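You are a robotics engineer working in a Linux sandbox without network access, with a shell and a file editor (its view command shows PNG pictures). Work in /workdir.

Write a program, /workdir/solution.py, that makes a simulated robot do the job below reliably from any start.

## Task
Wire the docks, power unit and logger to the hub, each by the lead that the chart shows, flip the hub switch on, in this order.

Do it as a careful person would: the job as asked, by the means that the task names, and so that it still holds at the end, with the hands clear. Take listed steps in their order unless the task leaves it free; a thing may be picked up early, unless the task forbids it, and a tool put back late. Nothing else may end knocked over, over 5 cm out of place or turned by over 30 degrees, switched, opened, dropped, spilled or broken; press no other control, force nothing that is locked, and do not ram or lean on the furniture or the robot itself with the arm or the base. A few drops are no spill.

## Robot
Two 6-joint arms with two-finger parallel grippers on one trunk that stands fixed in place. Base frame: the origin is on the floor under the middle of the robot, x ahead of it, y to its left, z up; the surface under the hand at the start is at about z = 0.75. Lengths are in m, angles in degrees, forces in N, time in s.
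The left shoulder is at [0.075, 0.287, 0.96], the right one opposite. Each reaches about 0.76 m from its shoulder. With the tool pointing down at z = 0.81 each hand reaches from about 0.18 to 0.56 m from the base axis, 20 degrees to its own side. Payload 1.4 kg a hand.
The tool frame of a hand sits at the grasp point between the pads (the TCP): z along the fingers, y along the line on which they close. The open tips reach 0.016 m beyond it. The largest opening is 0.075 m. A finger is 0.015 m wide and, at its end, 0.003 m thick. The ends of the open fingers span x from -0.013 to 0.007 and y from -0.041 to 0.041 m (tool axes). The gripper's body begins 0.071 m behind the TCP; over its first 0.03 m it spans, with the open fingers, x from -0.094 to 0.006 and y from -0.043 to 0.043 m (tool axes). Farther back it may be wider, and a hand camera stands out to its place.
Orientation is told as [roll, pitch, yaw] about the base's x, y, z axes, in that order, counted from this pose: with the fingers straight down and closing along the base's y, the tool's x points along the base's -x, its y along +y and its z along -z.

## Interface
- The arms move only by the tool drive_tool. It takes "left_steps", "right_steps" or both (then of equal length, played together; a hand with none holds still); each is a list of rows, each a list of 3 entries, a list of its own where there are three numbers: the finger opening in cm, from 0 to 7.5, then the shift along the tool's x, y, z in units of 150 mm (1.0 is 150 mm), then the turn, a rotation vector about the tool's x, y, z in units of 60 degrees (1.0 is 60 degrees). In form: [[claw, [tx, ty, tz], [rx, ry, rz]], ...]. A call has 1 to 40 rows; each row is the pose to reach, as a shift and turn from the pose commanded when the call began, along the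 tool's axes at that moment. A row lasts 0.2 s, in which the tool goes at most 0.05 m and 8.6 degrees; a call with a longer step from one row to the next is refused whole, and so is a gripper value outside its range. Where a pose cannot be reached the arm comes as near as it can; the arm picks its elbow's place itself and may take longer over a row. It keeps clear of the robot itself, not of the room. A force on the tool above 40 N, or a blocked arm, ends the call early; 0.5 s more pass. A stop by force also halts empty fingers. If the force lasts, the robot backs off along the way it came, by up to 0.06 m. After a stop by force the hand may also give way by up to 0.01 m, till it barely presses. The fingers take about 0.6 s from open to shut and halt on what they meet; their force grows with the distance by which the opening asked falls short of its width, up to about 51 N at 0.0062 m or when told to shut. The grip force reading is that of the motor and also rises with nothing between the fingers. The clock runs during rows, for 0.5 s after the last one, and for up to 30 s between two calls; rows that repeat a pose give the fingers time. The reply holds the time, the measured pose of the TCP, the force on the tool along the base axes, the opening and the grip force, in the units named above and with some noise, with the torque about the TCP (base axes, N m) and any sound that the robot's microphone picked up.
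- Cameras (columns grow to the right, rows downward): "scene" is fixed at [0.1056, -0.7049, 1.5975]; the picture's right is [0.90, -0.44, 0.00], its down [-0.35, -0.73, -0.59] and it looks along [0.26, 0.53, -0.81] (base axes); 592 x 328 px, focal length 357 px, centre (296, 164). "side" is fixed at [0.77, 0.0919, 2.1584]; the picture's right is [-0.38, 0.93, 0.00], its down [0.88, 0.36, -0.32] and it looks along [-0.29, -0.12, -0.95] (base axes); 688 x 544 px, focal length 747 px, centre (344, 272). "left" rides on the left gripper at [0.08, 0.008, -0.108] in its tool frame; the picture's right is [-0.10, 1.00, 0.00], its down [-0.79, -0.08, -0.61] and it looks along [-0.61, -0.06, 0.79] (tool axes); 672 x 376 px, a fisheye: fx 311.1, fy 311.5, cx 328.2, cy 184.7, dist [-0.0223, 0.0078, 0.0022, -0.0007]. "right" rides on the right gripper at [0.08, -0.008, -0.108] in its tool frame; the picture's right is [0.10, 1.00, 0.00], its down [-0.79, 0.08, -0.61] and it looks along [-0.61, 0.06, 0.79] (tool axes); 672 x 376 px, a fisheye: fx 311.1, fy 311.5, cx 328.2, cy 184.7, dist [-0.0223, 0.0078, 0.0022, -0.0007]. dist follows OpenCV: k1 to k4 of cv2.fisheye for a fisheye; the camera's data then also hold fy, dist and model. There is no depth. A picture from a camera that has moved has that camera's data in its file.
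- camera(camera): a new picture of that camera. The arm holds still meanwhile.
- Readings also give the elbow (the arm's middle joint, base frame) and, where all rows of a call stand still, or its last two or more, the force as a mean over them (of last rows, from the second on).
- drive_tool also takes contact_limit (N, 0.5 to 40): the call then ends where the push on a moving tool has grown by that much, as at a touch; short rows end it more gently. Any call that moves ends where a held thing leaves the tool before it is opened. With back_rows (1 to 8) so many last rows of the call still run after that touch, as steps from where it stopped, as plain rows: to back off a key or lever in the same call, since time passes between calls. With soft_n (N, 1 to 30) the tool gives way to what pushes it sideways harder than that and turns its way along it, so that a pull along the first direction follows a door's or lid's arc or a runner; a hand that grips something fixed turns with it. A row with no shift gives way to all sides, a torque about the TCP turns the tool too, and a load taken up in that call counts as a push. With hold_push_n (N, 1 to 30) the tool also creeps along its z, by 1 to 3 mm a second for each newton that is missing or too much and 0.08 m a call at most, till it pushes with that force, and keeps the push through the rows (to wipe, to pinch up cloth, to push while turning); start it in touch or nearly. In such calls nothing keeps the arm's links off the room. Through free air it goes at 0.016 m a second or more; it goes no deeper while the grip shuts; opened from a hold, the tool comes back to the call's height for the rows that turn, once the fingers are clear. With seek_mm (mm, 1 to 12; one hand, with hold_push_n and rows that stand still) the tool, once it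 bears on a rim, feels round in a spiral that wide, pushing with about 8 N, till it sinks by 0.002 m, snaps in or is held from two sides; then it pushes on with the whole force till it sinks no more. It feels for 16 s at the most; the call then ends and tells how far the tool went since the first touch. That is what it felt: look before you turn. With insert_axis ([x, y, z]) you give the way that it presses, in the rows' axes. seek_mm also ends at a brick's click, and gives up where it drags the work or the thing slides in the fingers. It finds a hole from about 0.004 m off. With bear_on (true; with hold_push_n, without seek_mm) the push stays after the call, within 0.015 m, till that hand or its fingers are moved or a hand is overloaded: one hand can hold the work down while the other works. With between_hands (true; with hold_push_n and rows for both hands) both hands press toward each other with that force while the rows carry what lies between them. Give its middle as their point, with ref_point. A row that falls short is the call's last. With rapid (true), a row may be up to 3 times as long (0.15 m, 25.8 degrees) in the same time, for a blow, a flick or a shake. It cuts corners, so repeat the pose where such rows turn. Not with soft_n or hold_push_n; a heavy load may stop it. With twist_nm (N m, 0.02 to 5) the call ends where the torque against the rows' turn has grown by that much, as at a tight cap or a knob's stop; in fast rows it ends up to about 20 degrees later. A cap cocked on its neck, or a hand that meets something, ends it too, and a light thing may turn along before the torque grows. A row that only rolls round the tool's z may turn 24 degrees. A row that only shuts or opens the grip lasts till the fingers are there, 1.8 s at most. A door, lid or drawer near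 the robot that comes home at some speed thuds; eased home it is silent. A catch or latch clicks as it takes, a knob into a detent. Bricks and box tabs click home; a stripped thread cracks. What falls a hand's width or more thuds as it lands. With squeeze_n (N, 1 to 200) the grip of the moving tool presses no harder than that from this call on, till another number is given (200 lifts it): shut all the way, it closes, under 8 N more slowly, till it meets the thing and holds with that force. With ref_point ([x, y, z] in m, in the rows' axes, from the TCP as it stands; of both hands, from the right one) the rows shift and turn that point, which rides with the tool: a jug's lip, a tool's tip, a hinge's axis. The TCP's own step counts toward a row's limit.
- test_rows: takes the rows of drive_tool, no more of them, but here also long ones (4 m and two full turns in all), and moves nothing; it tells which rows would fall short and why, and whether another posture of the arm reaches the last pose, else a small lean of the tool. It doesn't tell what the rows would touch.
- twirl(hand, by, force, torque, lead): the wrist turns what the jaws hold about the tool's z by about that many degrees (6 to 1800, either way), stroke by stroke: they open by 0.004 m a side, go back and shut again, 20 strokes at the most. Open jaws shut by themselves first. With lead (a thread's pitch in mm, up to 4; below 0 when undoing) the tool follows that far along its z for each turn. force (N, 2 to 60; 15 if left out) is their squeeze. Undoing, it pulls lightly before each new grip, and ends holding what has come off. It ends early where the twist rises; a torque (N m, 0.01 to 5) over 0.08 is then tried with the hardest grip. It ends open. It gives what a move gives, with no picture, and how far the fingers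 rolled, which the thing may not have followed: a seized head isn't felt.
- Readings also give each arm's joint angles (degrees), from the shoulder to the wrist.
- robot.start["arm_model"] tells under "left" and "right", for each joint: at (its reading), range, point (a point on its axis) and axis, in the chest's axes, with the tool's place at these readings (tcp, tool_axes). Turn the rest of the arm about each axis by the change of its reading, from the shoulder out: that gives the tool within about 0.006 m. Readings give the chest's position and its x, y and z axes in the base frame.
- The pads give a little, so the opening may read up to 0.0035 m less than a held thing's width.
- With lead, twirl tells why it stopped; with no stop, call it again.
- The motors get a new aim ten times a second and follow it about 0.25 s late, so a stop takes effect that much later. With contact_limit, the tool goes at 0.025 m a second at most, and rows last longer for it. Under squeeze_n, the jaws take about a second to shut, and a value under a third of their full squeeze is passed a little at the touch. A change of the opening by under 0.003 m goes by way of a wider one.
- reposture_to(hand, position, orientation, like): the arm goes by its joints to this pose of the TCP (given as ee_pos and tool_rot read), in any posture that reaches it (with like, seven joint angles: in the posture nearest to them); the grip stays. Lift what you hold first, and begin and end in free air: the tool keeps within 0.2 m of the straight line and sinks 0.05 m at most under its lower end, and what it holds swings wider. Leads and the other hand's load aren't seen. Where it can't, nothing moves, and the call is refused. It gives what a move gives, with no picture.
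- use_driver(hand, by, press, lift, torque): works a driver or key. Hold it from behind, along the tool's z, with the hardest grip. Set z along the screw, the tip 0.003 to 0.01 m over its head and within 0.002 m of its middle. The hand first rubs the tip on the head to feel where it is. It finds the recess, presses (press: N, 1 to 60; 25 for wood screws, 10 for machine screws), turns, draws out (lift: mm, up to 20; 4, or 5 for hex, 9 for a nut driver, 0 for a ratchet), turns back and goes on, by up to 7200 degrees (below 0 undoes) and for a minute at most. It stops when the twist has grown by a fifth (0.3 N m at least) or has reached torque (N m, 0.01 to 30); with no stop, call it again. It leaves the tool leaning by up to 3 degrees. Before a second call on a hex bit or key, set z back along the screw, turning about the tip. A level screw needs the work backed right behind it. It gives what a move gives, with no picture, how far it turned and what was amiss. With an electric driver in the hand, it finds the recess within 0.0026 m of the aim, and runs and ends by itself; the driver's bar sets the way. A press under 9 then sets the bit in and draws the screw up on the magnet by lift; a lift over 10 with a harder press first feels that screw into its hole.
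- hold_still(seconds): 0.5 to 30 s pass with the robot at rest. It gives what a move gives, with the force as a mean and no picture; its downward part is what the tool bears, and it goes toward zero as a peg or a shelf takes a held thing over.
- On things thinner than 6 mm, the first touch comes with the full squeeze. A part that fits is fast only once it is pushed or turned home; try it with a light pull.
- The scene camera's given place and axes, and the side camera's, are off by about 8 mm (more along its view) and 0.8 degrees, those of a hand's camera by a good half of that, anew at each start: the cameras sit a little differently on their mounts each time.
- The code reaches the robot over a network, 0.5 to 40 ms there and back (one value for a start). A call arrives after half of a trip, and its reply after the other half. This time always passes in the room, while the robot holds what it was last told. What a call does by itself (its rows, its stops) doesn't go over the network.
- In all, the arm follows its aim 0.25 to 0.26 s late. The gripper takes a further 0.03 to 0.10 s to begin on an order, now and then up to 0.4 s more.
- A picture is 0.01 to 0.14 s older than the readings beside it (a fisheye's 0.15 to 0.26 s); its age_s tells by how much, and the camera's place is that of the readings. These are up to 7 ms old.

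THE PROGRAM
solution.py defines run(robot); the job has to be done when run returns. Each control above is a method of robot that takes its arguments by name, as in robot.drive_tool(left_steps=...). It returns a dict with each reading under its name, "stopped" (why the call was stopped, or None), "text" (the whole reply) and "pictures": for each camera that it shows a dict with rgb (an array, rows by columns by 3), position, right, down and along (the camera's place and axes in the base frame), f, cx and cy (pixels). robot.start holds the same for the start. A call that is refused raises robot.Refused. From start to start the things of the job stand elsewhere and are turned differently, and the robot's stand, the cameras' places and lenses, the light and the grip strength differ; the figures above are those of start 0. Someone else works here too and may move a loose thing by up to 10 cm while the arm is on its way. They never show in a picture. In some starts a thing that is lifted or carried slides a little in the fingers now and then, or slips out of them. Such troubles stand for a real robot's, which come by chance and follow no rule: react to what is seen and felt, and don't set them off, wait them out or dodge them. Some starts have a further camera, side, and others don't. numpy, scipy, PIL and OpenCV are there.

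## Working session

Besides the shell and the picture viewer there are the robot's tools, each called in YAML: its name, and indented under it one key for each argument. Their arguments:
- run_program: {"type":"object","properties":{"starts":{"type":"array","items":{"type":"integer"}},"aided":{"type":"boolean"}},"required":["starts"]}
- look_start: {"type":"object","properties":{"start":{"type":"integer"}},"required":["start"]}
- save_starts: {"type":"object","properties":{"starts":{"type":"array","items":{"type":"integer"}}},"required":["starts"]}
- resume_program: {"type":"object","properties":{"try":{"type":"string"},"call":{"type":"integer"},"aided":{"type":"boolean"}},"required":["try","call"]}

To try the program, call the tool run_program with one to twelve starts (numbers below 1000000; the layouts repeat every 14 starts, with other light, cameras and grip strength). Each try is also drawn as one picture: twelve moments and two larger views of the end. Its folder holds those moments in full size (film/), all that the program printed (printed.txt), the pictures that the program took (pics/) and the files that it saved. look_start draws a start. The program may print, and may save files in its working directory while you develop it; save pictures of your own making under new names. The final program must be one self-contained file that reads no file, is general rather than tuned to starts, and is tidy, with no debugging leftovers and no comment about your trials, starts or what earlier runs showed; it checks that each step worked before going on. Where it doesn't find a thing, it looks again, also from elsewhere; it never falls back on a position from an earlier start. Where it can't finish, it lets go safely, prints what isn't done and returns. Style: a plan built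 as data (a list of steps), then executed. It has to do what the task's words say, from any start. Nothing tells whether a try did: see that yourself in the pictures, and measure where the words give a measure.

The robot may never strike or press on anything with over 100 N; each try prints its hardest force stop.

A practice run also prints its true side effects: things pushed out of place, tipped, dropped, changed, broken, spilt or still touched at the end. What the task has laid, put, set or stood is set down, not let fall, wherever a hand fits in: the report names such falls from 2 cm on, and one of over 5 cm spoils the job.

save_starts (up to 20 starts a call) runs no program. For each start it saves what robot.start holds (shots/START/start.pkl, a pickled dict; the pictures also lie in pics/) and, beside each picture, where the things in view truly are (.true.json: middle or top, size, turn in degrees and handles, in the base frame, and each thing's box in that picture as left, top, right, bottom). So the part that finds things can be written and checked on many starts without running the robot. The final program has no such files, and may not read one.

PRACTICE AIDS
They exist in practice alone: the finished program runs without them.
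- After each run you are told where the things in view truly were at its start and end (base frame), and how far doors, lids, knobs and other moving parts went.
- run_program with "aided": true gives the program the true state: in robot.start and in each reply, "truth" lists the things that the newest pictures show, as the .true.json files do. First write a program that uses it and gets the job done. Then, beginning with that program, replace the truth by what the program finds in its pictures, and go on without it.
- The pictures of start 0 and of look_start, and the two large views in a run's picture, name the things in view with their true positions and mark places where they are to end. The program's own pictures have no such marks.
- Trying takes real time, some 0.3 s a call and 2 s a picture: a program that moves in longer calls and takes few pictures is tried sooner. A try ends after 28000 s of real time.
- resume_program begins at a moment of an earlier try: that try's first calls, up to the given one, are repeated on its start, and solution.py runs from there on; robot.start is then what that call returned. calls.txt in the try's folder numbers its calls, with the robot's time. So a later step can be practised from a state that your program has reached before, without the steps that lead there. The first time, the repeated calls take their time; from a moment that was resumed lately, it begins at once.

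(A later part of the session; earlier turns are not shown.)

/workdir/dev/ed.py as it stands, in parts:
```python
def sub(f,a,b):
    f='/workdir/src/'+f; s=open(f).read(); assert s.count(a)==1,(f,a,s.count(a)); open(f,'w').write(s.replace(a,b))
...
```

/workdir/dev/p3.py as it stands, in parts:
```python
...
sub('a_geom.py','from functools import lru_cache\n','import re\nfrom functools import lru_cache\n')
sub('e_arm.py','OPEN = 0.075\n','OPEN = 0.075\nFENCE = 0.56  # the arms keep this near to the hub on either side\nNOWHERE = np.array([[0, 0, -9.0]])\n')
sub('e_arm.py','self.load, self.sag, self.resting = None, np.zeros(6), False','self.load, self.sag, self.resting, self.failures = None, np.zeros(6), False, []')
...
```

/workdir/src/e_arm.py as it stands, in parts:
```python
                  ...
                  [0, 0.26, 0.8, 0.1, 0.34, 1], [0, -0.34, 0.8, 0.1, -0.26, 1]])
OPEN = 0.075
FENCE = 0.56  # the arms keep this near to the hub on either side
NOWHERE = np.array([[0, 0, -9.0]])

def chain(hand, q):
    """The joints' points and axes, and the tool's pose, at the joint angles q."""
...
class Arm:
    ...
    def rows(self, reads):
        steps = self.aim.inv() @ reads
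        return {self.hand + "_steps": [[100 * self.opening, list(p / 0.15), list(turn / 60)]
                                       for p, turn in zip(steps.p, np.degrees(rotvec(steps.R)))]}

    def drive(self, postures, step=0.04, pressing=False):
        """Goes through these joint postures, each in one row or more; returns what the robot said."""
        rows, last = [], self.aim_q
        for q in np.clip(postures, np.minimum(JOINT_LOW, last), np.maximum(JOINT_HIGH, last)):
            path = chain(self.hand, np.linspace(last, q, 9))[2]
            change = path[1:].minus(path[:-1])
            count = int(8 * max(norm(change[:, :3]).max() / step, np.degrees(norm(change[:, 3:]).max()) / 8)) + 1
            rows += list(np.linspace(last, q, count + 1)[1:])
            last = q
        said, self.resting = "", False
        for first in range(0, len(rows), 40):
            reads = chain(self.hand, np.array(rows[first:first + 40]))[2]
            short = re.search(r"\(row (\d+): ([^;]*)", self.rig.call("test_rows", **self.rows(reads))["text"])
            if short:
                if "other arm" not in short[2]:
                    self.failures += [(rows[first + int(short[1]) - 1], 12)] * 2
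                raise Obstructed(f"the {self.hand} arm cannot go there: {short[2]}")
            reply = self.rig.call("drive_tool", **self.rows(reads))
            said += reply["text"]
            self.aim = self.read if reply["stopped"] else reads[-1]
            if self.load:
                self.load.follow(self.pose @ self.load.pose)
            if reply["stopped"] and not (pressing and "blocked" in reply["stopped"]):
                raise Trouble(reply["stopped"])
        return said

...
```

```bash
cd /workdir && cat src/g_job.py
```

```text
# ---------------------------------------------------------------- the job

LEARNING_POSES = [(-0.09, 0.06, 0.18, 0, 12), (-0.04, 0.12, 0.13, -20, 10), (-0.05, 0.1, 0.1, 0, 30),
                  (-0.03, 0.05, 0.09, -40, 35), (0, 0.1, 0.1, -70, 25), (-0.02, 0.05, 0.1, 20, 35),
                  (-0.12, 0.05, 0.12, -10, 15)]
FLEX = 0.00035  # how far the arm yields unseen for each newton that it presses with
FEELERS = 0.001 * np.array([[0, 0, 0], [0, 0, 0], [0, 1, 0], [0, -1, 0], [1, 0, 0], [-1, 0, 0]])
PAD_GIVE = 0.001
LEAST_FILL = {**dict.fromkeys(PAINT, 0.2), "white": -0.3}


def from_above(sights):
    return -6 * sights[:, 2]


def pinched(plug, pose, gap):
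    """Where the pads bring a plug that was at this pose in the hand, and which of its axes they close along."""
    misfit = np.abs(gap + PAD_GIVE - plug.size)
    if misfit.min() > 0.0018:
        raise Trouble(f"the fingers are {1000 * gap:.1f} mm apart, which is no side of the plug")
    side, along = misfit.argmin(), unit(pose.z * [1, 0, 1])
    across = np.copysign(1, pose.R[1, side]) * Y
    return Pose.from_axes(pose @ MIDDLE * [1, 0, 1] + BODY / 2 * along, np.cross(across, along) if side else across, along), side


class Job:
    """The steps of the plan. seated holds, for each socket that is done, its load and the plug's pose."""

    def __init__(self, robot):
        self.rig, self.planner = Rig(robot), None
        self.arms, self.seated, self.arches = self.rig.arms, {}, {}

    def calibrate(self):
        """Lets each hand find the devices from many sides, which tells where the hand truly is."""
        for arm in self.arms.values():
            arm.rest()
        for hand, arm in self.arms.items():
            side, pictures = SIDE[hand], []
            arm.model.terms[18:21] = arm.other.model.terms[18:21]
            for x, y, z, yaw, lean in LEARNING_POSES:
                arm.travel(Pose([x, side * y, z], tool_axes(side * yaw, lean)))
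                pictures.append(arm.look())
                note(hand, pictures[-1].quality, tw(pictures[-1].pose.minus(pictures[-1].guess)))  #D
            for y in (0.05, 0.3):
                arm.travel(arm.viewpoint(np.array([-0.16, side * y, 0]), 0.3, from_above, alone=True)[1])
                pictures.append(arm.look())
            if len(arm.model.sightings) < 4:
                raise Trouble(f"the {hand} camera did not find the devices")
            arm.model.learn_tips(pictures, arm.gap)
            note(hand, len(arm.model.sightings), mm(arm.model.terms[:3]), np.degrees(arm.model.terms[3:12]).round(1), mm(arm.model.terms[18:21]))  #D
            arm.opening = 0.025
            arm.rest()
        self.planner = Planner(self.rig)

    def look_at(self, target, distance, liking):
        options = [(*arm.viewpoint(target, distance, liking, alone=True), arm) for arm in self.arms.values()]
        _, tool, arm = min(options, key=lambda option: option[0] + 0.5 * option[2].resting)
        if tool is None:
            raise Trouble("no hand can get a view of that place")
        arm.other.rest()
        arm.travel(tool)
        return arm.look()

    def find(self, load):
        """Looks for the loose plug, first where it is expected; returns its pose and two pictures of it."""
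        rejected = [[9, 9, 9]]

        def allowed(spots):
            near = not load.fast or norm(spots - load.far) < CORD + 0.04
            return (near & (np.abs(spots[..., 0] + 0.06) < 0.27) & (np.abs(spots[..., 1]) < FENCE)
                    & (box_distance(spots, self.rig.boxes[self.rig.boxes[:, 5] > 0.01]) > 0.002)
                    & (ball_distance(spots[..., :2], np.array(rejected)[:, :2], 0.015) > 0))

        places = [spot for spot in SURVEY if not load.fast or norm(spot - load.far) < CORD + 0.05]
        for spot in [load.spot, *sorted(places, key=lambda spot: norm(spot - load.spot))]:
            above = self.above = self.look_at(spot, 0.3, from_above)
            found = search_plugs(load.plug, load.colour, [above], allowed, 4)
            note('search', load.colour, mm(spot), above.quality, [(round(s), mm(p @ MIDDLE).round().tolist()) for s, p in found])  #D
            for score, pose in found[:2]:
                if score > (8 if load.colour == "white" else 20):
                    pose, pictures = self.inspect(load, pose, above, allowed)
                    if pictures:
                        return pose, pictures
                    rejected.append(pose @ MIDDLE)
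        raise Trouble(f"the {load.colour} lead's {load.plug.name} plug was not found")

    def trace(self, load, pose, pictures):
        """Notes the course of a lead that stands in a socket and has its loose plug at this pose."""
        if load.fast:
            self.rig.lead = trace_lead(slack_lead(pose @ CORD_END, -pose.z, load.far, Z), load.colour, pictures)[3:]

    def inspect(self, load, pose, above, allowed):
        """Takes a close look at what may be the plug. Returns its pose, and two pictures if it is."""
        ray, pictures = unit(pose @ MIDDLE - above.pose.p), [above]
        kinds = (USB_A, USB_C) if load.colour in DOCK_Y and not load.fast else (load.plug,)
        pose = pose.shifted(ray * max((pose @ MIDDLE)[2] - 0.015, 0) / max(-ray[2], 0.3))
        self.trace(load, pose, pictures)

        def framed(picture):
            return picture.sees(picture.project(pose @ (1.3 * load.plug.corners)), norm(pose.p - picture.pose.p)).mean() > 0.9

        def aslant(sights):
            apart = sum(np.minimum(degrees_between(sights, pose.p - picture.pose.p), 40) / 12 for picture in pictures)
            steep = np.minimum(-sights[:, 2], 0.65 if pictures else 1)
            return apart + 5 * steep - 1.5 * np.abs(sights @ pose.z) - np.maximum(sights[:, 1], 0)

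        def along_ray(spots):
            return allowed(spots) & (norm(np.cross(spots - above.pose.p, ray)) < 0.025)

        for _ in range(3):
            pictures = [picture for picture in pictures if framed(picture)][-1:]
            pictures.append(self.look_at(pose @ MIDDLE, 0.2, aslant))
            starts = [pose] + [pose for _, pose in search_plugs(load.plug, load.colour, pictures, along_ray, 1)]
            views = [View(picture, load.colour, starts[-1] @ MIDDLE) for picture in pictures]
            fits = [(*fit_plug(plug, views, start, [0.002, 0.002, 0.002, 8, 8, 20], resting(plug), 12, 150), plug)
                    for plug in kinds for start in (*starts, starts[-1] @ END_FOR_END)]
            pose, _, plug = max(fits, key=lambda fit: fit[1])
            fill = [view.agreement(plug, pose)[0] for view in views]
            note('inspect', plug.name, desc(pose), [round(f[1]) for f in fits], np.round([view.agreement(plug, pose) for view in views], 2).tolist(), pictures[-1].quality)  #D
            show('inspect', views, plug, pose, starts[-1])  #D
            if fill[-1] < LEAST_FILL[load.colour] and framed(pictures[-1]):
                break
            if sum(map(framed, pictures)) == 2 and fill[0] > LEAST_FILL[load.colour] - 0.4:
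                return pose, pictures if plug is load.plug else None
        return pose, None

    def pick(self, load):
        plug = load.plug
        pose, pictures = self.find(load)
        load.follow(pose)
        self.trace(load, pose, [self.above, *pictures])
        move = self.planner.plan(load, pose, pictures=pictures)
        arm, tool = move["arm"], move["tool"]
        arm.other.rest()
        arm.opening, grip = move["opening"], pose.inv() @ tool
        arm.travel(tool.backed(STAND_OFF))
        arm.failures.append((arm.model.joints(tool), 25))
        views = [View(picture, load.colour, pose @ MIDDLE, slack=slack)
                 for picture, slack in zip([*pictures, arm.look()], (0.0015, 0.001, 0.0003))]
        pose = fit_plug(plug, views, pose, [0.0015, 0.0015, 0.0015, 4, 4, 8], resting(plug))[0]
        note('pregrasp', desc(pose), np.round(views[-1].agreement(plug, pose), 2), 'grip slant', degrees_between(grip.z, Z).round(), mm(grip @ PAD), mm(arm.opening))  #D
        show('pregrasp', views, plug, pose, pose)  #D
        if views[-1].agreement(plug, pose)[0] < LEAST_FILL[load.colour] - 0.5:
            raise Trouble(f"the {load.colour} plug is no longer where it was")
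        tool = above_table(pose @ grip, arm.opening)
        arm.settle(tool.backed(0.015), 0.0015, tries=3)
        arm.settle(tool.backed(0.004), 0.0015, 0.5, tries=1)
        if (tool @ FINGERTIP)[2] < 0.008:
            arm.drive([arm.pressing(tool.backed(-0.002), FINGERTIP, -force * Z) + arm.sag for force in (0, 1, 2)])
        else:
            arm.settle(tool, shake=0.5, tries=1)
        note('at grasp', tw(arm.pose.minus(tool)))  #D
        gap = arm.grip(0)
        note('gap', mm(gap))  #D
        load.pose, arm.load = pinched(plug, tool.inv() @ pose, gap)[0], load
        arm.failures.pop()
        arm.slide(tool.backed(STAND_OFF))

    def measure(self, arm):
        """Finds how the plug sits in the hand, by both hands' cameras, and returns their pictures."""
        load, pictures = arm.load, [arm.look(), arm.other.look()]
        guess, side = pinched(load.plug, load.pose, arm.gap)
        views = [View(picture, load.colour, guess @ MIDDLE, pictures[0].tool, slack)
                 for picture, slack in zip(pictures, (0.0003, 0.001))]
        loose, fits = np.arange(3) != side, []
        for scale in (1, 3, 3):
            spread = np.concatenate([np.where(loose, 0.0015 * scale, 0.0004), np.where(loose, 1.5, 6 * scale)])
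            fits.append(fit_plug(load.plug, views, guess, spread))
        pose = max(fits, key=lambda fit: fit[1])[0]
        agreement = np.array([view.agreement(load.plug, pose) for view in views])
        note('measure', arm.hand, mm(arm.gap), mm(pose @ MIDDLE - load.pose @ MIDDLE), np.degrees(pose.minus(load.pose)[3:]).round(1), 'slant', degrees_between(pose.z, Z).round(), [round(f[1]) for f in fits], agreement.round(2).tolist(), [p.quality for p in pictures], *[mm(p.pose.p - p.guess.p) for p in pictures])  #D
        show('measure', views, load.plug, pose, guess)  #D
        load.pose = pose
        return pictures

    def hand_over(self, giver, step):
        load, taker, grips = giver.load, giver.other, step["grips"]
        plug, width = load.plug, float(grip_gap(load.plug, grips[0]))
        tool = step["place"] @ load.pose.inv()
        if giver.nearness(giver.model.joints(tool)) > 1 + giver.nearness(giver.model.joints(tool), alone=True):
            taker.rest()
        giver.travel(tool)
        taker.opening = width + PLAY
        taker.travel((giver.pose @ load.pose @ grips[step["station"]]).backed(STAND_OFF))
        own, seen = self.measure(giver)
        pose = own.tool @ load.pose
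        views = [View(picture, load.colour, pose @ MIDDLE, slack=slack) for picture, slack in ((own, 0.001), (seen, 0.0001))]
        pose = fit_plug(plug, views, pose, [0.001, 0.001, 0.001, 1, 1, 1])[0]
        costs = squeeze(hands_apart(plug, load.pose.inv(), grips)) + step["onward"]
        note('handover', costs.round(1), step['station'])  #D
        if not costs.min() < 25:
            raise Trouble("there is no room on the plug for the other hand")
        grip = grips[costs.argmin()]
        tool = taker.pose @ seen.tool.inv() @ pose @ grip
        taker.failures.append((taker.model.joints(tool), 25))
        taker.settle(tool.backed(0.025), 0.0012, tries=3)
        taker.settle(tool, 0.001, 0.5, tries=2)
        glance(self.rig, 'meet')  #D
        taken = pinched(plug, grip.inv(), taker.grip(0))[0]
        note('taken', mm(taker.gap), tw(taker.pose.minus(tool)))  #D
        taker.failures.pop()
        leaving = giver.pose.backed(STAND_OFF)
        load.pose, giver.load, taker.load = taken, None, load
        giver.grip(giver.gap + PLAY)
        giver.slide(leaving)

    def insert(self, arm, seat):
        load, watcher = arm.load, arm.other
        plug, length = load.plug, load.plug.tip[2]

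        def tool_at(height, carried):
            return seat.shifted((length + height) * Z) @ carried.inv()

        def sideways(sights):
            return 4 * np.minimum(np.abs(sights @ arm.pose.y), 0.8) - 4 * np.maximum(-sights[:, 2] - 0.6, 0)

        descent = arm.model.joints(tool_at(np.array([[0.05], [0]]), load.pose))
        if (arm.nearness(descent) - arm.nearness(descent, alone=True)).max() > 1:
            watcher.rest()
        arm.travel(tool_at(0.045, load.pose))
        arm.settle(tool_at(0.012, load.pose), tries=1)
        cost, tool = watcher.viewpoint(seat.p + (length + 0.01) * Z, 0.225, sideways, alone=False)
        note('watch', round(cost, 1))  #D
        if tool is None:
            raise Trouble("the other hand cannot get a view of the socket")
        watcher.travel(tool)
        glance(self.rig, 'hover')  #D
        for feeler in FEELERS:
            for _ in range(3):
                before, own = load.pose, self.measure(arm)[0]
                carried = arm.pose.inv() @ own.tool @ load.pose
                point = carried @ plug.tip
                if before.angle_to(load.pose) < 5:
                    break
                if self.planner.seatings(arm, load, Pose.join([load.pose.inv()]), np.zeros(1))[0] > 12:
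                    raise Trouble(f"the {load.colour} plug has turned in the fingers")
                arm.settle(tool_at(0.012, carried), point=point, tries=1)
            arm.settle(tool_at(0.003, carried).shifted(feeler), 0.0007, point=point)
            way = [arm.pressing(tool_at(-depth, carried).shifted(feeler), point, -force * Z) + arm.sag
                   for depth, force in ((0, 0), (0.002, 0), (0.003, 1), (0.004, 2), (0.005, 4), (0.006, 6))]
            said = arm.drive(way, pressing=True)
            note('press', mm(arm.pose @ point - seat.p), 'snap' in said, arm.reading('force'))  #D
            for force, pressed in ((10, 6), (14, 10), (18, 14), (22, 18)):
                if "snap" in said or "blocked" in said or seat.p[2] - (arm.pose @ point)[2] < 0.0012 + FLEX * pressed:
                    break
                said = arm.drive([arm.pressing(tool_at(-length, carried), point, -force * Z) + arm.sag] * 2, pressing=True)
                note('home', force, mm(arm.pose @ point - seat.p), 'snap' in said, arm.reading('force'))  #D
            if "snap" in said:
                return self.let_go(arm, seat)
            keep = load.pose; self.measure(arm); load.pose = keep  #D
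            arm.drive([way[1], way[0]])
            arm.settle(tool_at(0.008, carried), point=point, tries=1)
        arm.failures.append((arm.q, 25))
        raise Trouble(f"the {load.colour} plug did not go into the socket {load.socket}")

    def let_go(self, arm, seat):
        load = arm.load
        load.follow(seat)
        self.seated[load.socket], arm.load = (load, seat), None
        self.note_obstacles()
        arm.drive([arm.q + arm.sag] * 2)
        leaving = arm.pose.backed(STAND_OFF)
        arm.grip(arm.gap + 0.01)
        arm.slide(leaving)
        show('seated', [View(a.look(), load.colour, seat.p) for a in (arm, arm.other)], load.plug, seat, seat)  #D
        glance(self.rig, 'done')  #D

    def note_obstacles(self):
        rig, plugs = self.rig, self.seated.values()
        rig.boxes = np.vstack([FIXTURES] + [[*seat.p[:2] - load.plug.size / 2, 0, *seat.p[:2] + load.plug.size / 2, seat.p[2] - CORD_END[2]]
                                            for load, seat in plugs])
        rig.paints = FIXTURE_PAINT + [[load.colour] for load, _ in plugs]
        rig.cords = np.vstack([NOWHERE, *self.arches.values()])

    def lay_down(self, arm):
        """Sets the plug down on the table in front of the hub."""
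        load, count = arm.load, 3000
        tools = Pose(RANDOM.uniform([-0.17, -0.3, 0], [-0.09, 0.3, 0], (count, 3)),
                     tool_axes(RANDOM.uniform(-180, 180, count), RANDOM.uniform(-35, 50, count)))
        tools = above_table(tools.shifted((0.003 - (tools @ load.pose @ load.plug.corners)[..., 2].min(1))[:, None] * Z), arm.gap)
        plugs = tools @ load.pose
        costs = (self.planner.hold_cost_near(arm, tools, arm.gap + PLAY) + load.strain(plugs.shifted(0.04 * Z))
                 + 3 * np.abs(plugs.z[:, 2]) + 2 * dot(plugs.z, unit(load.far - plugs.p)) + 5 * norm(tools.p - arm.pose.p))
        tool = tools[costs.argmin()]
        arm.other.rest()
        arm.travel(tool.backed(STAND_OFF))
        arm.slide(tool)
        arm.load = None
        arm.grip(arm.gap + PLAY)
        arm.slide(tool.backed(STAND_OFF))

    @property
    def holder(self):
        return next((arm for arm in self.arms.values() if arm.load), None)

    def get_clear(self):
        """After trouble: opens the empty hands, and takes both away from what they are near."""
        for arm in sorted(self.arms.values(), key=lambda arm: arm.load is not None):
            if arm.load and arm.grip(0) < 0.001:
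                arm.load = None
            if not arm.load and arm.opening < arm.gap + 0.005:
                arm.grip(min(max(arm.gap + PLAY, 0.02), OPEN))
            ways = [arm.pose.backed(0.05), arm.pose.shifted(0.04 * Z), arm.pose.backed(0.02)][bool(arm.load):]
            for way in ways if arm.nearness(arm.q) > 3 else []:
                with suppress(Trouble):
                    if arm.model.room(way) > 1:
                        arm.slide(way)
                        break

    def plug_in(self, colour, plug, socket):
        """Brings one end of a lead into its socket, trying again after trouble."""
        load, troubles, held = Load(self.rig, colour, plug, socket), 0, 0
        for first, seat in self.seated.values():
            if first.colour == colour:
                load.spot, load.far, load.fast = first.far * [1, 1, 0], seat @ CORD_END, True
        for arm in self.arms.values():
            arm.failures.clear()
        while socket not in self.seated and troubles < 12:
            try:
                if self.holder and held > 6:
                    self.lay_down(self.holder)
                if not self.holder:
                    held = 0
                    self.pick(load)
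                held += 1
                move = self.planner.plan(load, self.holder.pose @ load.pose, self.holder)
                if move["passes"]:
                    self.hand_over(self.holder, move["passes"][0])
                else:
                    self.insert(self.holder, move["seat"])
                troubles += held == 7
            except Trouble as trouble:
                note('TROUBLE', trouble)  #D
                glance(self.rig, 'trouble')  #D
                troubles, held = troubles + 1, held + 1
                self.get_clear()
        if socket not in self.seated:
            raise Trouble(f"the {colour} plug did not get into the socket {socket}")
        if load.fast:
            self.arches[colour], self.rig.lead = self.rig.lead[::2], NOWHERE
            self.note_obstacles()


PLAN = [
    ("calibrate",),
    ("plug_in", "yellow", USB_A, "2"), ("plug_in", "yellow", USB_C, "yellow dock"),
    ("plug_in", "green", USB_A, "3"), ("plug_in", "green", USB_C, "green dock"),
    ("plug_in", "red", USB_A, "1"), ("plug_in", "red", USB_C, "red dock"),
    ("plug_in", "blue", USB_A, "4"), ("plug_in", "blue", USB_C, "blue dock"),
    ("plug_in", "black", BARREL, "POWER"), ("plug_in", "black", BARREL, "power unit"),
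    ("plug_in", "white", USB_B, "DATA"), ("plug_in", "white", USB_B, "logger"),
]


def run(robot):
    job = Job(robot)
    for step, *arguments in PLAN:
        getattr(job, step)(*arguments)
```

```bash
cd /workdir && cat src/dbg.py && cat dev/lib.py dev/ed.py dev/sh.py dev/sm.py dev/n.sh dev/pick.py; ls dev; nproc; free -m; df -h /workdir | tail -1
```

```text
# ---- development aids
import pickle, os, time, glob, traceback
np.set_printoptions(precision=4,suppress=True,linewidth=250)
cv2.setNumThreads(1)
COUNT=[0]; T0=time.time(); GLANCE=[True]; SHOWS=[0]
_call=Rig.call
def _logged(self,name,**a):
    r=_call(self,name,**a); COUNT[0]+=1
    if not isinstance(self.robot,Fake):
        with open('log.pkl','ab') as f: pickle.dump((COUNT[0],name,a,{k:v for k,v in r.items() if k!='pictures' or name=='camera'}),f)
        if name=='test_rows' and 'short' in r['text']: note('   test:',extra(r)[:160])
        if name!='camera' and name!='test_rows' and extra(r).strip(' |'): note('   robot:',extra(r)[:300])
    return r
Rig.call=_logged
class Fake:
    Refused=KeyError
    def __init__(s,start): s.start=pickle.load(open(f'/workdir/shots/{start}/start.pkl','rb')) if isinstance(start,int) else start
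    def camera(s,camera): return s.next
def extra(r): return ' | '.join(l for l in r['text'].split('\n') if not l.startswith(('left_','right_','chest','clock','stops so far')) and 'joints allow' not in l)
def mm(v): return np.round(np.asarray(v,float)*1000,1)
def tw(v): return f'{mm(v[:3])}mm {np.round(np.degrees(v[3:]),1)}deg'
def desc(P): return f'{mm(P@MIDDLE)} yaw {np.degrees(np.arctan2(-P.z[0],P.z[1])):.1f} dip {-np.degrees(np.arcsin(P.z[2])):.1f} roll {np.degrees(np.arcsin(P.x[2])):.1f}'
def note(*a):
    with open('notes.txt','a') as f: print(f'[{COUNT[0]} {time.time()-T0:.0f}s]',*[str(x).replace('np.float64','').replace('np.float32','').replace('np.int64','') for x in a],file=f)
def draw_plug(im,pic,cam,plug,pose,sc=1,off=(0,0),col=(0,255,255)):
    eye=pose.inv()@cam.p
    for (a,b,n1,n2),cr in zip(plug.edges,plug.crease):
        f1,f2=(eye-a)@n1>0,(eye-a)@n2>0
        if f1!=f2 or (f1 and cr):
            px=(pic.project(pose@np.array([a,b]),cam)-off+.5)*sc-.5
            cv2.line(im,*[tuple(np.rint(p*8).astype(int).tolist()) for p in px],col,1,cv2.LINE_AA,3)
def crop_plug(pic,cam,plug,pose,half=55,sc=2,raw=False):
    c=np.rint(pic.project(pose@MIDDLE,cam)).astype(int).clip(-50,750); off=c-half
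    im=cv2.warpAffine(pic.rgb[...,::-1],np.float32([[sc,0,(-off[0]+.5)*sc-.5],[0,sc,(-off[1]+.5)*sc-.5]]),(2*half*sc,)*2,flags=cv2.INTER_CUBIC)
    if not raw: draw_plug(im,pic,cam,plug,pose,sc,off,(255,0,255))
    return im
_vinit=View.__init__
def _vi(self,picture,colour,place,origin=Pose(),slack=0.0007):
    _vinit(self,picture,colour,place,origin,slack); self.args=(colour,place,(np.array(origin.p),np.array(origin.R)),slack)
View.__init__=_vi
_pinit=Picture.__init__
def _pi(self,data): _pinit(self,data); self.data={k:v for k,v in data.items()}
Picture.__init__=_pi
def show(name,views,plug,pose,guess):
    os.makedirs('show',exist_ok=True); SHOWS[0]+=1; P=lambda p:(np.array(p.p),np.array(p.R))
    pickle.dump(([(v.picture.data,P(v.picture.pose),v.picture.depth.astype(np.float16),v.picture.behind[v.args[0]],v.args) for v in views],plug.name,P(pose),P(guess)),open(f'show/{COUNT[0]:04d}_{SHOWS[0]:03d}_{name}.pkl','wb'))
    im=np.hstack([crop_plug(v.picture,v.camera,plug,pose) for v in views])
    cv2.putText(im,f'{COUNT[0]} {name}',(2,12),0,0.45,(255,255,255),1); cv2.imwrite(f'show/{COUNT[0]:04d}_{SHOWS[0]:03d}_{name}.png',im)
def glance(rig,name):
    if not GLANCE[0]: return
    os.makedirs('glance',exist_ok=True)
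    im=rig.call('camera',camera='scene')['pictures']['scene']['rgb'][...,::-1].copy()
    cv2.putText(im,f'{COUNT[0]} {name}',(2,12),0,0.45,(0,255,255),1); cv2.imwrite(f'glance/{COUNT[0]:04d}_{name}.png',im)
def job_state(job):
    rig=job.rig; P=lambda p:(np.array(p.p),np.array(p.R))
    return dict(arms={h:(a.model.terms,a.model.covariance,[(q,*P(c),w) for q,c,w in a.model.sightings],P(a.model.mount),P(a.aim),a.opening,a.model.tips,a.resting) for h,a in rig.arms.items()},
        lead=rig.lead,arches=job.arches,readings={k:v for k,v in rig.readings.items() if k not in('pictures','truth')},
        seated={s:(l.colour,l.plug.name,l.far,P(seat)) for s,(l,seat) in job.seated.items()})
PLUGS={p.name:p for p in (USB_A,USB_B,USB_C,BARREL)}
def restore(job,name,planner=True):
    d=pickle.load(open(name,'rb')); rig=job.rig
    for h,(t,c,s,mount,aim,op,tips,resting) in d['arms'].items():
        a=rig.arms[h]; a.aim,a.opening,a.resting=Pose(*aim),op,resting
        m=a.model=Calibration(h,Pose(*mount)); m.terms,m.covariance,m.tips=t,c,tips
        m.sightings=[(q,Pose(cp,cR),w) for q,cp,cR,w in s]
    rig.readings.update(d['readings'])
    if planner: job.planner=Planner(rig)
    rig.lead,job.arches=d.get('lead',NOWHERE),d.get('arches',{})
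    for s,(c,n,far,seat) in d['seated'].items():
        l=Load(rig,c,PLUGS[n],s); l.far=far; job.seated[s]=l,Pose(*seat)
    job.note_obstacles()
def develop(robot,first=0,last=99,resume=None,skip=()):
    job=Job(robot)
    if resume:
        f=glob.glob(f'/workdir/runs/{resume}/state_{first}_*.pkl')[0]; restore(job,f); COUNT[0]=int(f.split('_')[-1][:-4])
    for k,(step,*arguments) in enumerate(PLAN):
        if first<=k<=last and k not in skip:
            note('=====',k,step,*[getattr(a,'name',a) for a in arguments])
            try: getattr(job,step)(*arguments)
            except Exception as e:
                note('FAILED',traceback.format_exc()[-900:] if not isinstance(e,Trouble) else e); print('failed at',k,e); glance(job.rig,'failed'); skip=(*skip,k+k%2); job.rig.lead=NOWHERE
                try:
                    job.get_clear()
                    if job.holder: job.lay_down(job.holder)
                except Exception as e: note('FAILED again',e)
            if job.holder: break
            job.rig.call('hold_still',seconds=0.5); pickle.dump(job_state(job),open(f'state_{k+1}_{COUNT[0]}.pkl','wb'))
    import resource; print('calls',COUNT[0],'time',round(time.time()-T0),'cpu',round(time.process_time()),'MB',resource.getrusage(0).ru_maxrss//1024)
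_jinit=Job.__init__
def _ji(self,robot):
    if 'left' not in robot.start.get('pictures',{}): robot.start['pictures']=Fake(0).start['pictures']
    _jinit(self,robot)
Job.__init__=_ji
import glob,sys,pickle
_src=''.join(open(f).read() for f in sorted(glob.glob('/workdir/src/[a-z]_*.py')))+open('/workdir/src/dbg.py').read()
open('/workdir/dev/_all.py','w').write(_src); exec(compile(_src,'/workdir/dev/_all.py','exec'))
def rundir(n,s='*'): return glob.glob(f'/workdir/runs/{n:03d}_start{s}')[0]
def runlog(n,s='*'):
    with open(rundir(n,s)+'/log.pkl','rb') as f:
        while True:
            try: yield pickle.load(f)
            except EOFError: return
def sheet(ims,cols,name='a'):
    H=max(i.shape[0] for i in ims); W=max(i.shape[1] for i in ims)
    ims=[cv2.copyMakeBorder(i,0,H-i.shape[0],0,W-i.shape[1],0) for i in ims]
    while len(ims)%cols: ims.append(np.zeros_like(ims[0]))
    cv2.imwrite('/workdir/view/'+name+'.png',np.vstack([np.hstack(ims[k:k+cols]) for k in range(0,len(ims),cols)]))
def note(*a): print(*a)
def load_show(f):
    vs,name,pose,guess=pickle.load(open(f,'rb')); views=[]
    for data,pp,depth,behind,(colour,place,origin,slack) in vs:
        p=Picture(data); p.pose=Pose(*pp); p.depth=depth.astype(np.float32); p.behind[colour]=behind
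        views.append(View(p,colour,place,Pose(*origin),slack))
    return views,PLUGS[name],Pose(*pose),Pose(*guess)
def sub(f,a,b):
    f='/workdir/src/'+f; s=open(f).read(); assert s.count(a)==1,(f,a,s.count(a)); open(f,'w').write(s.replace(a,b))
def between(f,a,b,new):
    f='/workdir/src/'+f; s=open(f).read(); assert s.count(a)==1,(f,a,s.count(a)); i=s.index(a); j=s.index(b,i+1) if b else len(s); open(f,'w').write(s[:i]+new+s[j:])
# sh.py rundir kind from to : montage of show/glance/pics
import sys,glob,cv2,numpy as np,os,pickle
d=glob.glob('/workdir/runs/'+sys.argv[1])[0]; kind=sys.argv[2]; lo,hi=(int(sys.argv[3]),int(sys.argv[4])) if len(sys.argv)>4 else (0,9999)
pat=sys.argv[5] if len(sys.argv)>5 else ''
ims=[]
if kind=='pics':
    with open(d+'/log.pkl','rb') as f:
        while True:
            try: n,name,a,r=pickle.load(f)
            except EOFError: break
            if name=='camera' and lo<=n<=hi and pat in a['camera']:
                im=r['pictures'][a['camera']]['rgb'][...,::-1].copy(); cv2.putText(im,f"{n} {a['camera']}",(2,14),0,0.5,(0,255,255),1); ims.append(im)
else: ims=[cv2.imread(f) for f in sorted(glob.glob(f'{d}/{kind}/*{pat}*.png')) if lo<=int(os.path.basename(f)[:4])<=hi]
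W=1780 if kind=='glance' else 1350; rows=[[]]
for im in ims:
    if sum(i.shape[1] for i in rows[-1])+im.shape[1]>W: rows.append([])
    rows[-1].append(im)
out=[]
for r in rows:
    H=max(i.shape[0] for i in r); r=np.hstack([cv2.copyMakeBorder(i,0,H-i.shape[0],0,0,0) for i in r]); out.append(cv2.copyMakeBorder(r,0,2,0,W-r.shape[1],0))
cv2.imwrite('/workdir/view/a.png',np.vstack(out)); print(len(ims))
import sys,glob,re,collections
for d in sorted(glob.glob(f'/workdir/runs/{int(sys.argv[1]):03d}_start*')):
    print(d.split('/')[-1]); out=[];cur=None
    for l in open(d+'/notes.txt'):
        m=re.match(r'\[(\d+) (\d+)s\] (.*)',l)
        if not m: continue
        n,t,x=m.groups()
        if x.startswith('====='): cur=[x.split()[1]+':'+' '.join(x.split()[3:5])+f'@{n}']; out.append(cur)
        elif cur is None: continue
        elif x.startswith('search'): cur.append('s')
        elif x.startswith('inspect'): cur.append('i')
        elif x.startswith('gap'): cur.append('G')
        elif x.startswith('taken'): cur.append('H')
        elif x.startswith('press'): cur.append('p')
        elif x.startswith('home'): cur.append('h')
        elif 'heard' in x: cur.append('!' if 'snap' in x else '<'+x.split('heard:')[1].strip()[:10]+'>')
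        elif x.startswith('TROUBLE'):
            k=[v for key,v in (('no side','gap'),('no longer','moved'),('not found','lost'),('no way was','noplan'),('no free way','noway'),('cannot go','obstr'),('no room','noroom'),('turned in','turned'),('did not go','miss'),('left the tool','slip'),('blocked','blocked'),('force','FORCE'),('view','view')) if key in x]
            cur.append(f'[{k[0] if k else x[8:40]} {n}]')
        elif x.startswith('FAILED'): cur.append(' FAILED')
        elif 'robot:' in x and ('leant' in x or 'struck' in x or 'bump' in x): cur.append(f'<LEAN {n}>')
    for c in out[1:]:
        s=''.join(c[1:])
        if len(sys.argv)>2 or not re.fullmatch(r's+i{1,2}GH?ph*!h?',s): print('  ',c[0],s[:330])
#!/bin/bash
# n.sh run start from to [exclude]
awk -v a=$3 -v b=$4 '{n=substr($1,2)+0} n>=a&&n<=b' /workdir/runs/$(printf %03d $1)_start$2/notes.txt | sed -E 's/^\[([0-9]+) [0-9]+s\]/\1/; s/  +/ /g; s/\(([-0-9.]+)\)/\1/g' | grep -Ev "${5:-settle|zzzz}" | cut -c1-${6:-190}
import sys,glob,cv2,numpy as np
# pick.py run n n n ... : show images by call number
ims=[cv2.imread(f) for n in sys.argv[2:] for f in sorted(glob.glob(f'/workdir/runs/{sys.argv[1]}/show/{int(n):04d}_*.png'))]
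W=1320; rows=[[]]
for im in ims:
    if sum(i.shape[1] for i in rows[-1])+im.shape[1]>W: rows.append([])
    rows[-1].append(im)
cv2.imwrite('/workdir/view/a.png',np.vstack([cv2.copyMakeBorder(np.hstack(r),0,2,0,W-sum(i.shape[1] for i in r),0) for r in rows]))
_all.py
base.py
e1.py
e2.py
e3.py
ed.py
fit.py
kin.py
lib.py
mask_left.npy
mask_right.npy
mk.sh
mont.py
n.sh
ortho.py
orthos.pkl
p1.py
p2.py
p3.py
pick.py
sh.py
sm.py
state0.pkl
state1.pkl
state2.pkl
state3.pkl
state4.pkl
t1.py
t10.py
t2.py
t3.py
t4.py
t5.py
t6.py
t7.py
t8.py
t9.py
tips.pkl
u1.py
u2.py
u3.py
u4.py
u5.py
u6.py
u7.py
u8.py
u9.py
v1.py
v10.py
v2.py
v3.py
v4.py
v5.py
v6.py
v7.py
v8.py
v9.py
w1.py
x1.py
x2.py
x3.py
x4.py
xc.py
y1.py
y2.py
y3.py
y4.py
y5.py
y6.py
y7.py
2
               total        used        free      shared  buff/cache   available
Mem:            3984         366        3237          13         627        3617
Swap:              0           0           0
/dev/vda        252G  7.3G   74G   9% /
```

```bash
cd /workdir && python3 dev/sm.py 28; ls runs/028_start0 | head -30; ls runs/028_start0/film
```

```text
028_start0
   2:yellow USB-C@128 siG[gap 146]siGHph!h
   7:blue USB-A@508 sisiGp!h
   8:blue USB-C@564 siiGHH[turned 632][gap 653]ph!h
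   9:black barrel@692 siG[turned 727]HHp!h
   10:black barrel@792 siG[turned 821]HHpph!h
   11:white USB-B@916 siiGH[turned 969][noroom 978][noplan 981]siG[gap 1031]H[turned 1068][noplan 1071]siG[gap 1123][gap 1146][noroom 1155][noplan 1158]siiGH[turned 1223][noroom 1232] FAILED
028_start1
   2:yellow USB-C@128 siGH[turned 178]HHph!h
   4:green USB-C@291 siG[noway 320]Hphhphhphhphhphhphh[miss 477]p!h
   5:red USB-A@510 siG[turned 543]HHph!h
   6:red USB-C@620 sssiG[gap 650]siG[gap 677]siGHpph!h
   7:blue USB-A@771 siG[noway 796][noway 802]HHp!h
   8:blue USB-C@873 siG[noroom 901]H[noway 928][noway 934]siG[gap 966]siGH<pop>pphphphphph[miss 1137][turned 1149][gap 1170]siiiiG[gap 1213]siGHHpph!h
   9:black barrel@1338 siG[turned 1371]HH[turned 1425]Hsiii[FORCE 1474]siG[gap 1499]siG[turned 1535]HHph!h
   10:black barrel@1614 siiiiiissiiiiG[FORCE 1673][FORCE 1680][FORCE 1687][gap 1700]siiG[gap 1729]sii[noplan 1743]siiiiG[gap 1773]siiiiiisiiiiiisiiiiisiisiiiisiiiiisiiiiii[lost 1905]si[noway 1917]siiiiiisiiiiiisi[moved 1971]siiisiG[gap 2010]siiiiiisiiiiiisiiissiG[noroom 2104] FAILED
   11:white USB-B@2120 siiiGH[turned 2182][noplan 2185][noplan 2188]siGH[turned 2254][noplan 2257][noplan 2260]siGH[turned 2326][noplan 2329][noplan 2332]siisiGH[turned 2409][noplan 2412][noplan 2415] FAILED
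028_start2
   2:yellow USB-C@131 siG[gap 153]siGHphhphhphhphhphhphh[miss 344]phhhphhphhphhphhphh[miss 494]HHsiiisiiiissiGHph!h
   4:green USB-C@701 si[noway 712]siG[gap 734]siGH<pop>pph!h
   6:red USB-C@888 siiG[noway 920][noway 926][noway 932][noway 938]siGHH[turned 1023][FORCE 1036]phhphhhphhphhphhphh[miss 1184]siG[gap 1216]siG[noway 1250][noway 1256][noway 1262][noway 1268] FAILED
   7:blue USB-A@1282 siG[noway 1305][noway 1311][noway 1317][noway 1323]siG[slip 1355]siGHphhhph!h
   8:blue USB-C@1458 siGHH[turned 1533]HHppppph!h
   9:black barrel@1674 siiiiiisiiGHph!h
   10:black barrel@1779 siiG[turned 1815][noway 1819][noway 1824][noway 1827][noway 1832][noway 1838][noway 1842]siG[obstr 1884][noplan 1887][noplan 1890][noplan 1893]si[obstr 1915] FAILED
   11:white USB-B@1922 siiiG[gap 1948]siii[obstr 1967]siii[obstr 1986]siG[gap 2009]siG[gap 2034]siiG[gap 2062]siG[gap 2087]siGHph!h
   12:white USB-B@2165 siiiiiisi[obstr 2202]siG[noroom 2235][noroom 2246][noplan 2249][noplan 2252]siG[noroom 2294][gap 2317][gap 2342][noroom 2353]siG[noroom 2397][noplan 2400][noplan 2403] FAILED
028_start4
   2:yellow USB-C@128 siiG[noplan 153][noplan 156][noplan 159][noplan 162]siG[noway 199][noway 205][noway 211][noway 217]siG[noway 250][noway 256][noway 262][noway 268] FAILED
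   5:red USB-A@414 siG[gap 434]siG[gap 453]siGH[turned 510]HHpppppph!h
   6:red USB-C@661 siGHpph!h
   7:blue USB-A@752 siGpppph!h
   8:blue USB-C@848 siiG[gap 869]siG[gap 890]siGHH[turned 962]HH[turned 1008]siGHpppppp[miss 1168]pppppph!h
   9:black barrel@1281 siG[turned 1313][noplan 1316][noplan 1319][noplan 1322]siGp!h
   10:black barrel@1390 siG[noway 1419][noway 1425]Hp!h
   11:white USB-B@1475 siGH[turned 1529][noplan 1532][noplan 1535]siG[noroom 1575][noroom 1584]H[turned 1619]siG[noroom 1659][noplan 1662][noplan 1665][noplan 1668]siG[noroom 1706][noplan 1709] FAILED
028_start6
   2:yellow USB-C@134 siiG[noroom 163]H[noway 190][noway 196]siG[gap 226]siGHph!h
   3:green USB-A@300 siGphhhhphh!h
   6:red USB-C@507 siiG[noroom 536][noplan 539][noplan 542][noplan 545]siG[noway 584][noway 590][noway 596][noway 602]siGHph!h
   8:blue USB-C@737 siG[gap 775]H[noway 806][noway 812][noway 820]siGH[turned 880]phhphhhphh[turned 960]HHsiG[noroom 1042]H[noway 1069][noway 1075]siG[gap 1111]siG[gap 1134] FAILED
   9:black barrel@1143 siiiiiisiiiiiisiGp!h
   10:black barrel@1239 siG[noway 1266][turned 1278]HH[noway 1330]siiGphhhphhhh[turned 1434][noroom 1443][noplan 1446][noplan 1449]siG[gap 1481]siiiiisiiiisi[noway 1528]siG[noway 1559]ph!h
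   11:white USB-B@1598 siisiiGHH[turned 1685][noplan 1688][noplan 1691]siG[gap 1725]siG[noroom 1758][noroom 1767][noplan 1770][noplan 1773]siG[noroom 1813]H[obstr 1844][noroom 1853]siGH[turned 1921] FAILED FAILED
028_start7
   2:yellow USB-C@131 si[noway 142]siG[noplan 163][noplan 166][noplan 169][noplan 172]siG[noplan 200][noplan 203][noplan 206][noplan 209]siG[noplan 239][noplan 242][noplan 245] FAILED
   5:red USB-A@385 siG[turned 416]HHpph!h
   6:red USB-C@505 siGHH[turned 570]HH[noway 614]siGHph!h
   7:blue USB-A@689 siG[noway 712][noway 718][noway 724][noway 730]siGHHph!h
   8:blue USB-C@830 siiGHHph!h
   10:black barrel@969 [noway 974]siiiiiisiii[noway 1015][noway 1021]siiiiiisiiiiiisiiiiiisiiisiiiissiiii[lost 1144]siiiiiisiii[noplan 1184]siiiiisiiiiiisiiisiiisiiiiiisiiiisiiii[lost 1309]siiiiiisiiiiiisiiiissiiisi[noway 1401]siiiiiisiiisiiiiissiiiiiisisii[lost 1504]s[noway 1515]siiiiisiiiiiisssiiiisiiiiiisiiiiii[lost 1624]siiiiiis[noway 1654]siiiiii
   11:white USB-B@1778 siG[noroom 1802]H[noroom 1836][noplan 1839]siG[noroom 1877][noplan 1880][noplan 1883][noplan 1886]siG[noroom 1924][noplan 1927][noplan 1930][noplan 1933]siG[noroom 1973] FAILED
calls.txt
film
film.png
glance
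log.pkl
notes.txt
pics
printed.txt
show
solution.py
state_10_792.pkl
state_11_916.pkl
state_12_1248.pkl
state_1_63.pkl
state_2_128.pkl
state_3_220.pkl
state_4_295.pkl
state_5_370.pkl
state_6_424.pkl
state_7_508.pkl
state_8_564.pkl
state_9_692.pkl
00_0s.png
01_148s.png
02_420s.png
03_696s.png
04_874s.png
05_996s.png
06_1129s.png
07_1241s.png
08_1341s.png
09_1355s.png
10_1439s.png
11_1466s.png
```

View /workdir/start0/pics/000_side.png

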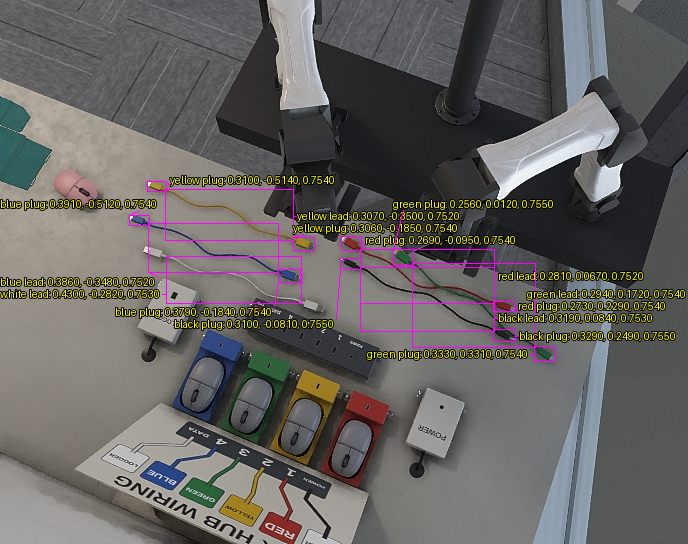

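```bash
cd /workdir/dev && python3 - <<'E'
from ed import *
sub('e_arm.py','''range(0, len(rows), 40):
            reads = chain(self.hand, np.array(rows[first:first + 40]))[2]''','''range(0, len(rows), MOST_ROWS):
            reads = chain(self.hand, np.array(rows[first:first + MOST_ROWS]))[2]''')
sub('e_arm.py','''OPEN = 0.075
''','''OPEN = 0.075
MOST_ROWS = 21  # keeps the turn within one call under half a circle
''')
E
cd /workdir; dev/n.sh 28 0 916 1070 | cut -c1-230; python3 dev/sh.py 028_start0 show 916 1070
```

```text
916 ===== 11 plug_in white USB-B DATA
916 left travel [-183.6 420.1 249.3] 7 1.1 [0. 0.] 0.0
918 right travel [-153.3 -13.5 173.8] 23 1.4 [0. 0.] 0.0
921 search white [-160. 0. 0.] (54, 0.87) [(27, [-66.0, -29.0, 8.0]), (22, [-48.0, -360.0, 6.0]), (11, [166.0, 524.0, 6.0]), (11, [-268.0, -350.0, 6.0])]
921 right travel [-61.9 -68.5 76.4] 10 0.6 [0. 0.] 0.0
924 inspect USB-B [-68. -27.4 6.8] yaw 3.3 dip -1.1 roll -0.0 [105, 105, 84] [[0.73, 0.64]] (57, 0.85)
924 right travel [-89. -32.5 83.2] 13 0.4 [0. 0.] 0.0
927 inspect USB-B [-68.1 -27.1 6.1] yaw 3.2 dip -0.4 roll -1.3 [153, 153, 111] [[0.73, 0.63], [-0.0, 0.56]] (99, 0.79)
927 plan right 1 7.1 start 0.6 seat 1.7 1 ('right', (-90, 3, -1.0), (58, 0, -23.0), 0.0, 2.4, 0.4)
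927 right travel [-68.7 -18.1 76.1] 2 0.7 [0. 0.] 0.0
930 pregrasp [-67.9 -26.4 6.3] yaw 3.3 dip -0.3 roll 0.0 [0.7 0.63] grip slant 90.0 [-0. 1.9 -1. ] 29.9
938 at grasp [ 0.9 1.3 -1.1]mm [ 0.2 -0.1 0.1]deg
939 gap 13.8
941 plan right 1 7.0 start 0.5 seat 1.7 1 ('right', (0, 0, -13.0), (58, 0, -23.0), 0.0, 2.5, 0.4)
941 right travel [-80.3 -15.6 144.6] 12 1.4 [0.1 0.4] 0.4
943 left travel [-156.8 1.6 164.8] 45 2.0 [0. 0.] 0.0
947 measure right 13.8 [ 0.3 0.3 -0. ] [-0.1 -2.4 2.8] slant 92.0 [-12, -13, -15] [[-0.8, 0.51], [0.41, 0.66]] [(82, 0.8), (93, 0.91)] [-0.8 0.4 0.6] [0.5 0.1 0.9]
947 handover [inf 8.2 5.8 5. 4.6 5. 5.4 inf inf inf inf inf inf inf inf inf inf inf] 4
955 taken 10.8 [-0.6 -0.3 -0.3]mm [-0. -0. 0.1]deg
958 plan left 0 1.9 start 0.4 seat 1.6 0
958 right travel [-204.8 -238.5 255.9] 9 1.0 [0. 0.] 0.0
960 left travel [ -7.8 -85. 109.2] 10 1.6 [0.2 0.1] 0.2
964 watch -2.7
964 right travel [ -2.7 -181.8 94.7] 0 1.2 [0. 0.] 0.0
969 measure left 10.8 [-20.2 -0.5 0.7] [-2.8 81.3 -1.4] slant 139.0 [-34, 18, -20] [[-0.99, 0.6], [0.15, 0.55]] [(51, 0.54), (45, 0.6)] [ 0.1 -0.4 -0. ] [-0. -0. -0.]
969 TROUBLE the white plug has turned in the fingers
972 plan left 1 8.0 start 0.4 seat 2.7 1 ('left', (0, 0, -13.0), (45, 3, -23.0), 0.5, 1.9, 0.6)
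972 left travel [-105.4 -123.2 118.2] 33 1.4 [0.3 0. ] 0.3
974 right travel [-114.8 -189.8 182.4] 60 6.1 [3.8 0. ] 3.8
978 measure left 10.8 [ 3.6 1.2 -27.7] [ 6.2 8.7 -1.4] slant 148.0 [6, 35, 41] [[0.12, 0.45], [-1.0, 0.29]] [(17, 0.5), (35, 0.71)] [0. 0. 0.] [0.1 0.5 0.2]
978 handover [inf inf inf inf inf inf inf inf inf inf inf inf inf inf inf inf inf inf] 4
978 TROUBLE there is no room on the plug for the other hand
981 TROUBLE no way was found to bring the white plug to its socket
984 right travel [-204.7 -238.5 255.9] 2 0.7 [0. 0.] 0.0
986 left travel [-171.3 -73.2 57.8] 8 0.7 [0. 0.] 0.0
991 robot: left hand out of reach, approached as far as the arm can: row 1 (row 1: the arm can't take that pose from this posture; short by 0.0 m and 3.0 degrees)
993 left travel [-139.9 -45.4 170. ] 6 0.9 [0. 0.] 0.0
996 search white [-147.8 -103.7 0. ] (60, 0.92) [(48, [-151.0, -106.0, 6.0]), (26, [-302.0, 60.0, 6.0]), (24, [-331.0, 166.0, 28.0]), (20, [-315.0, 92.0, 6.0])]
996 left travel [-179.9 -82.2 78.9] 12 0.6 [0. 0.] 0.0
999 inspect USB-B [-151.2 -103.7 6.9] yaw 3.7 dip 0.3 roll -4.2 [79, 56, 40] [[0.34, 0.58], [-0.01, 0.49]] (84, 0.82)
999 plan right 1 6.9 start 0.5 seat 1.8 1 ('right', (-90, 3, -1.0), (58, 0, -23.0), 0.0, 2.2, 0.4)
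999 left travel [-183.5 420.2 249.7] 7 2.3 [0. 0.] 0.0
1001 right travel [-155.3 -94.1 76.8] 5 1.1 [0. 0.] 0.0
1004 pregrasp [-151.2 -102.8 6.6] yaw 3.6 dip -0.1 roll -0.6 [0.62 0.61] grip slant 90.0 [-0.1 2. -1. ] 29.9
1010 at grasp [1.3 0.9 0. ]mm [ 0.2 -0.3 -0.1]deg
1011 gap 13.8
1013 plan right 1 6.6 start 0.5 seat 1.8 1 ('right', (0, 0, -13.0), (58, 0, -23.0), 0.0, 2.0, 0.4)
1013 right travel [-160.9 -76.6 112.7] 4 1.1 [0. 0.2] 0.2
1015 left travel [-197.6 -15.2 151.3] 41 2.1 [0. 0.] 0.0
1019 measure right 13.8 [ 1.1 -0. -1.2] [ 1. -1.4 1.1] slant 91.0 [-34, -35, -33] [[-0.36, 0.46], [-0.55, 0.29]] [(54, 0.92), (0, 0.0)] [-0.2 0.1 0.1] [0. 0. 0.]
1019 handover [inf 7.7 5.4 4.6 4.1 4.1 5.2 5.6 inf inf inf inf inf inf inf inf inf inf] 4
1031 TROUBLE the fingers are 0.0 mm apart, which is no side of the plug
1036 plan right 1 6.5 start 0.6 seat 1.5 1 ('right', (0, 0, -13.0), (58, 0, -21.0), 0.2, 1.8, 0.3)
1036 right travel [-144.8 -59.4 122.2] 0 0.5 [0.2 0.2] 0.2
1038 left travel [-187.1 -11.4 170.8] 4 3.4 [2. 0.3] 2.0
1042 measure right 13.8 [-1.2 0.1 -2.5] [ -0.7 -23.2 -0.9] slant 115.0 [-63, -61, -62] [[-0.73, 0.47], [-0.08, 0.22]] [(32, 0.94), (0, 0.0)] [-0. 0.1 0.2] [0. 0. 0.]
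1042 handover [inf 7.5 5.5 5.1 5.4 inf inf inf inf inf inf inf inf inf inf inf inf inf] 5
1054 taken 11.3 [1.6 4.5 0.1]mm [-4.2 2.8 3.6]deg
1057 plan left 0 2.3 start 0.6 seat 1.8 0
1057 right travel [-204.8 -238.5 255.8] 1 0.8 [0. 0.] 0.0
1059 left travel [ -7.8 -85. 111.2] 118 4.4 [1.2 0.1] 1.3
1063 watch -2.7
1063 right travel [ -35.5 -174.9 88.8] 3 1.2 [0. 0.] 0.0
1068 measure left 10.8 [ -3.8 0.2 -18.7] [-0.6 80.8 -2. ] slant 139.0 [-49, 15, 14] [[-0.99, 0.5], [-0.32, 0.55]] [(53, 0.52), (52, 0.68)] [ 0.5 -0.2 0.3] [0.2 0.8 0.2]
1068 TROUBLE the white plug has turned in the fingers
11
```

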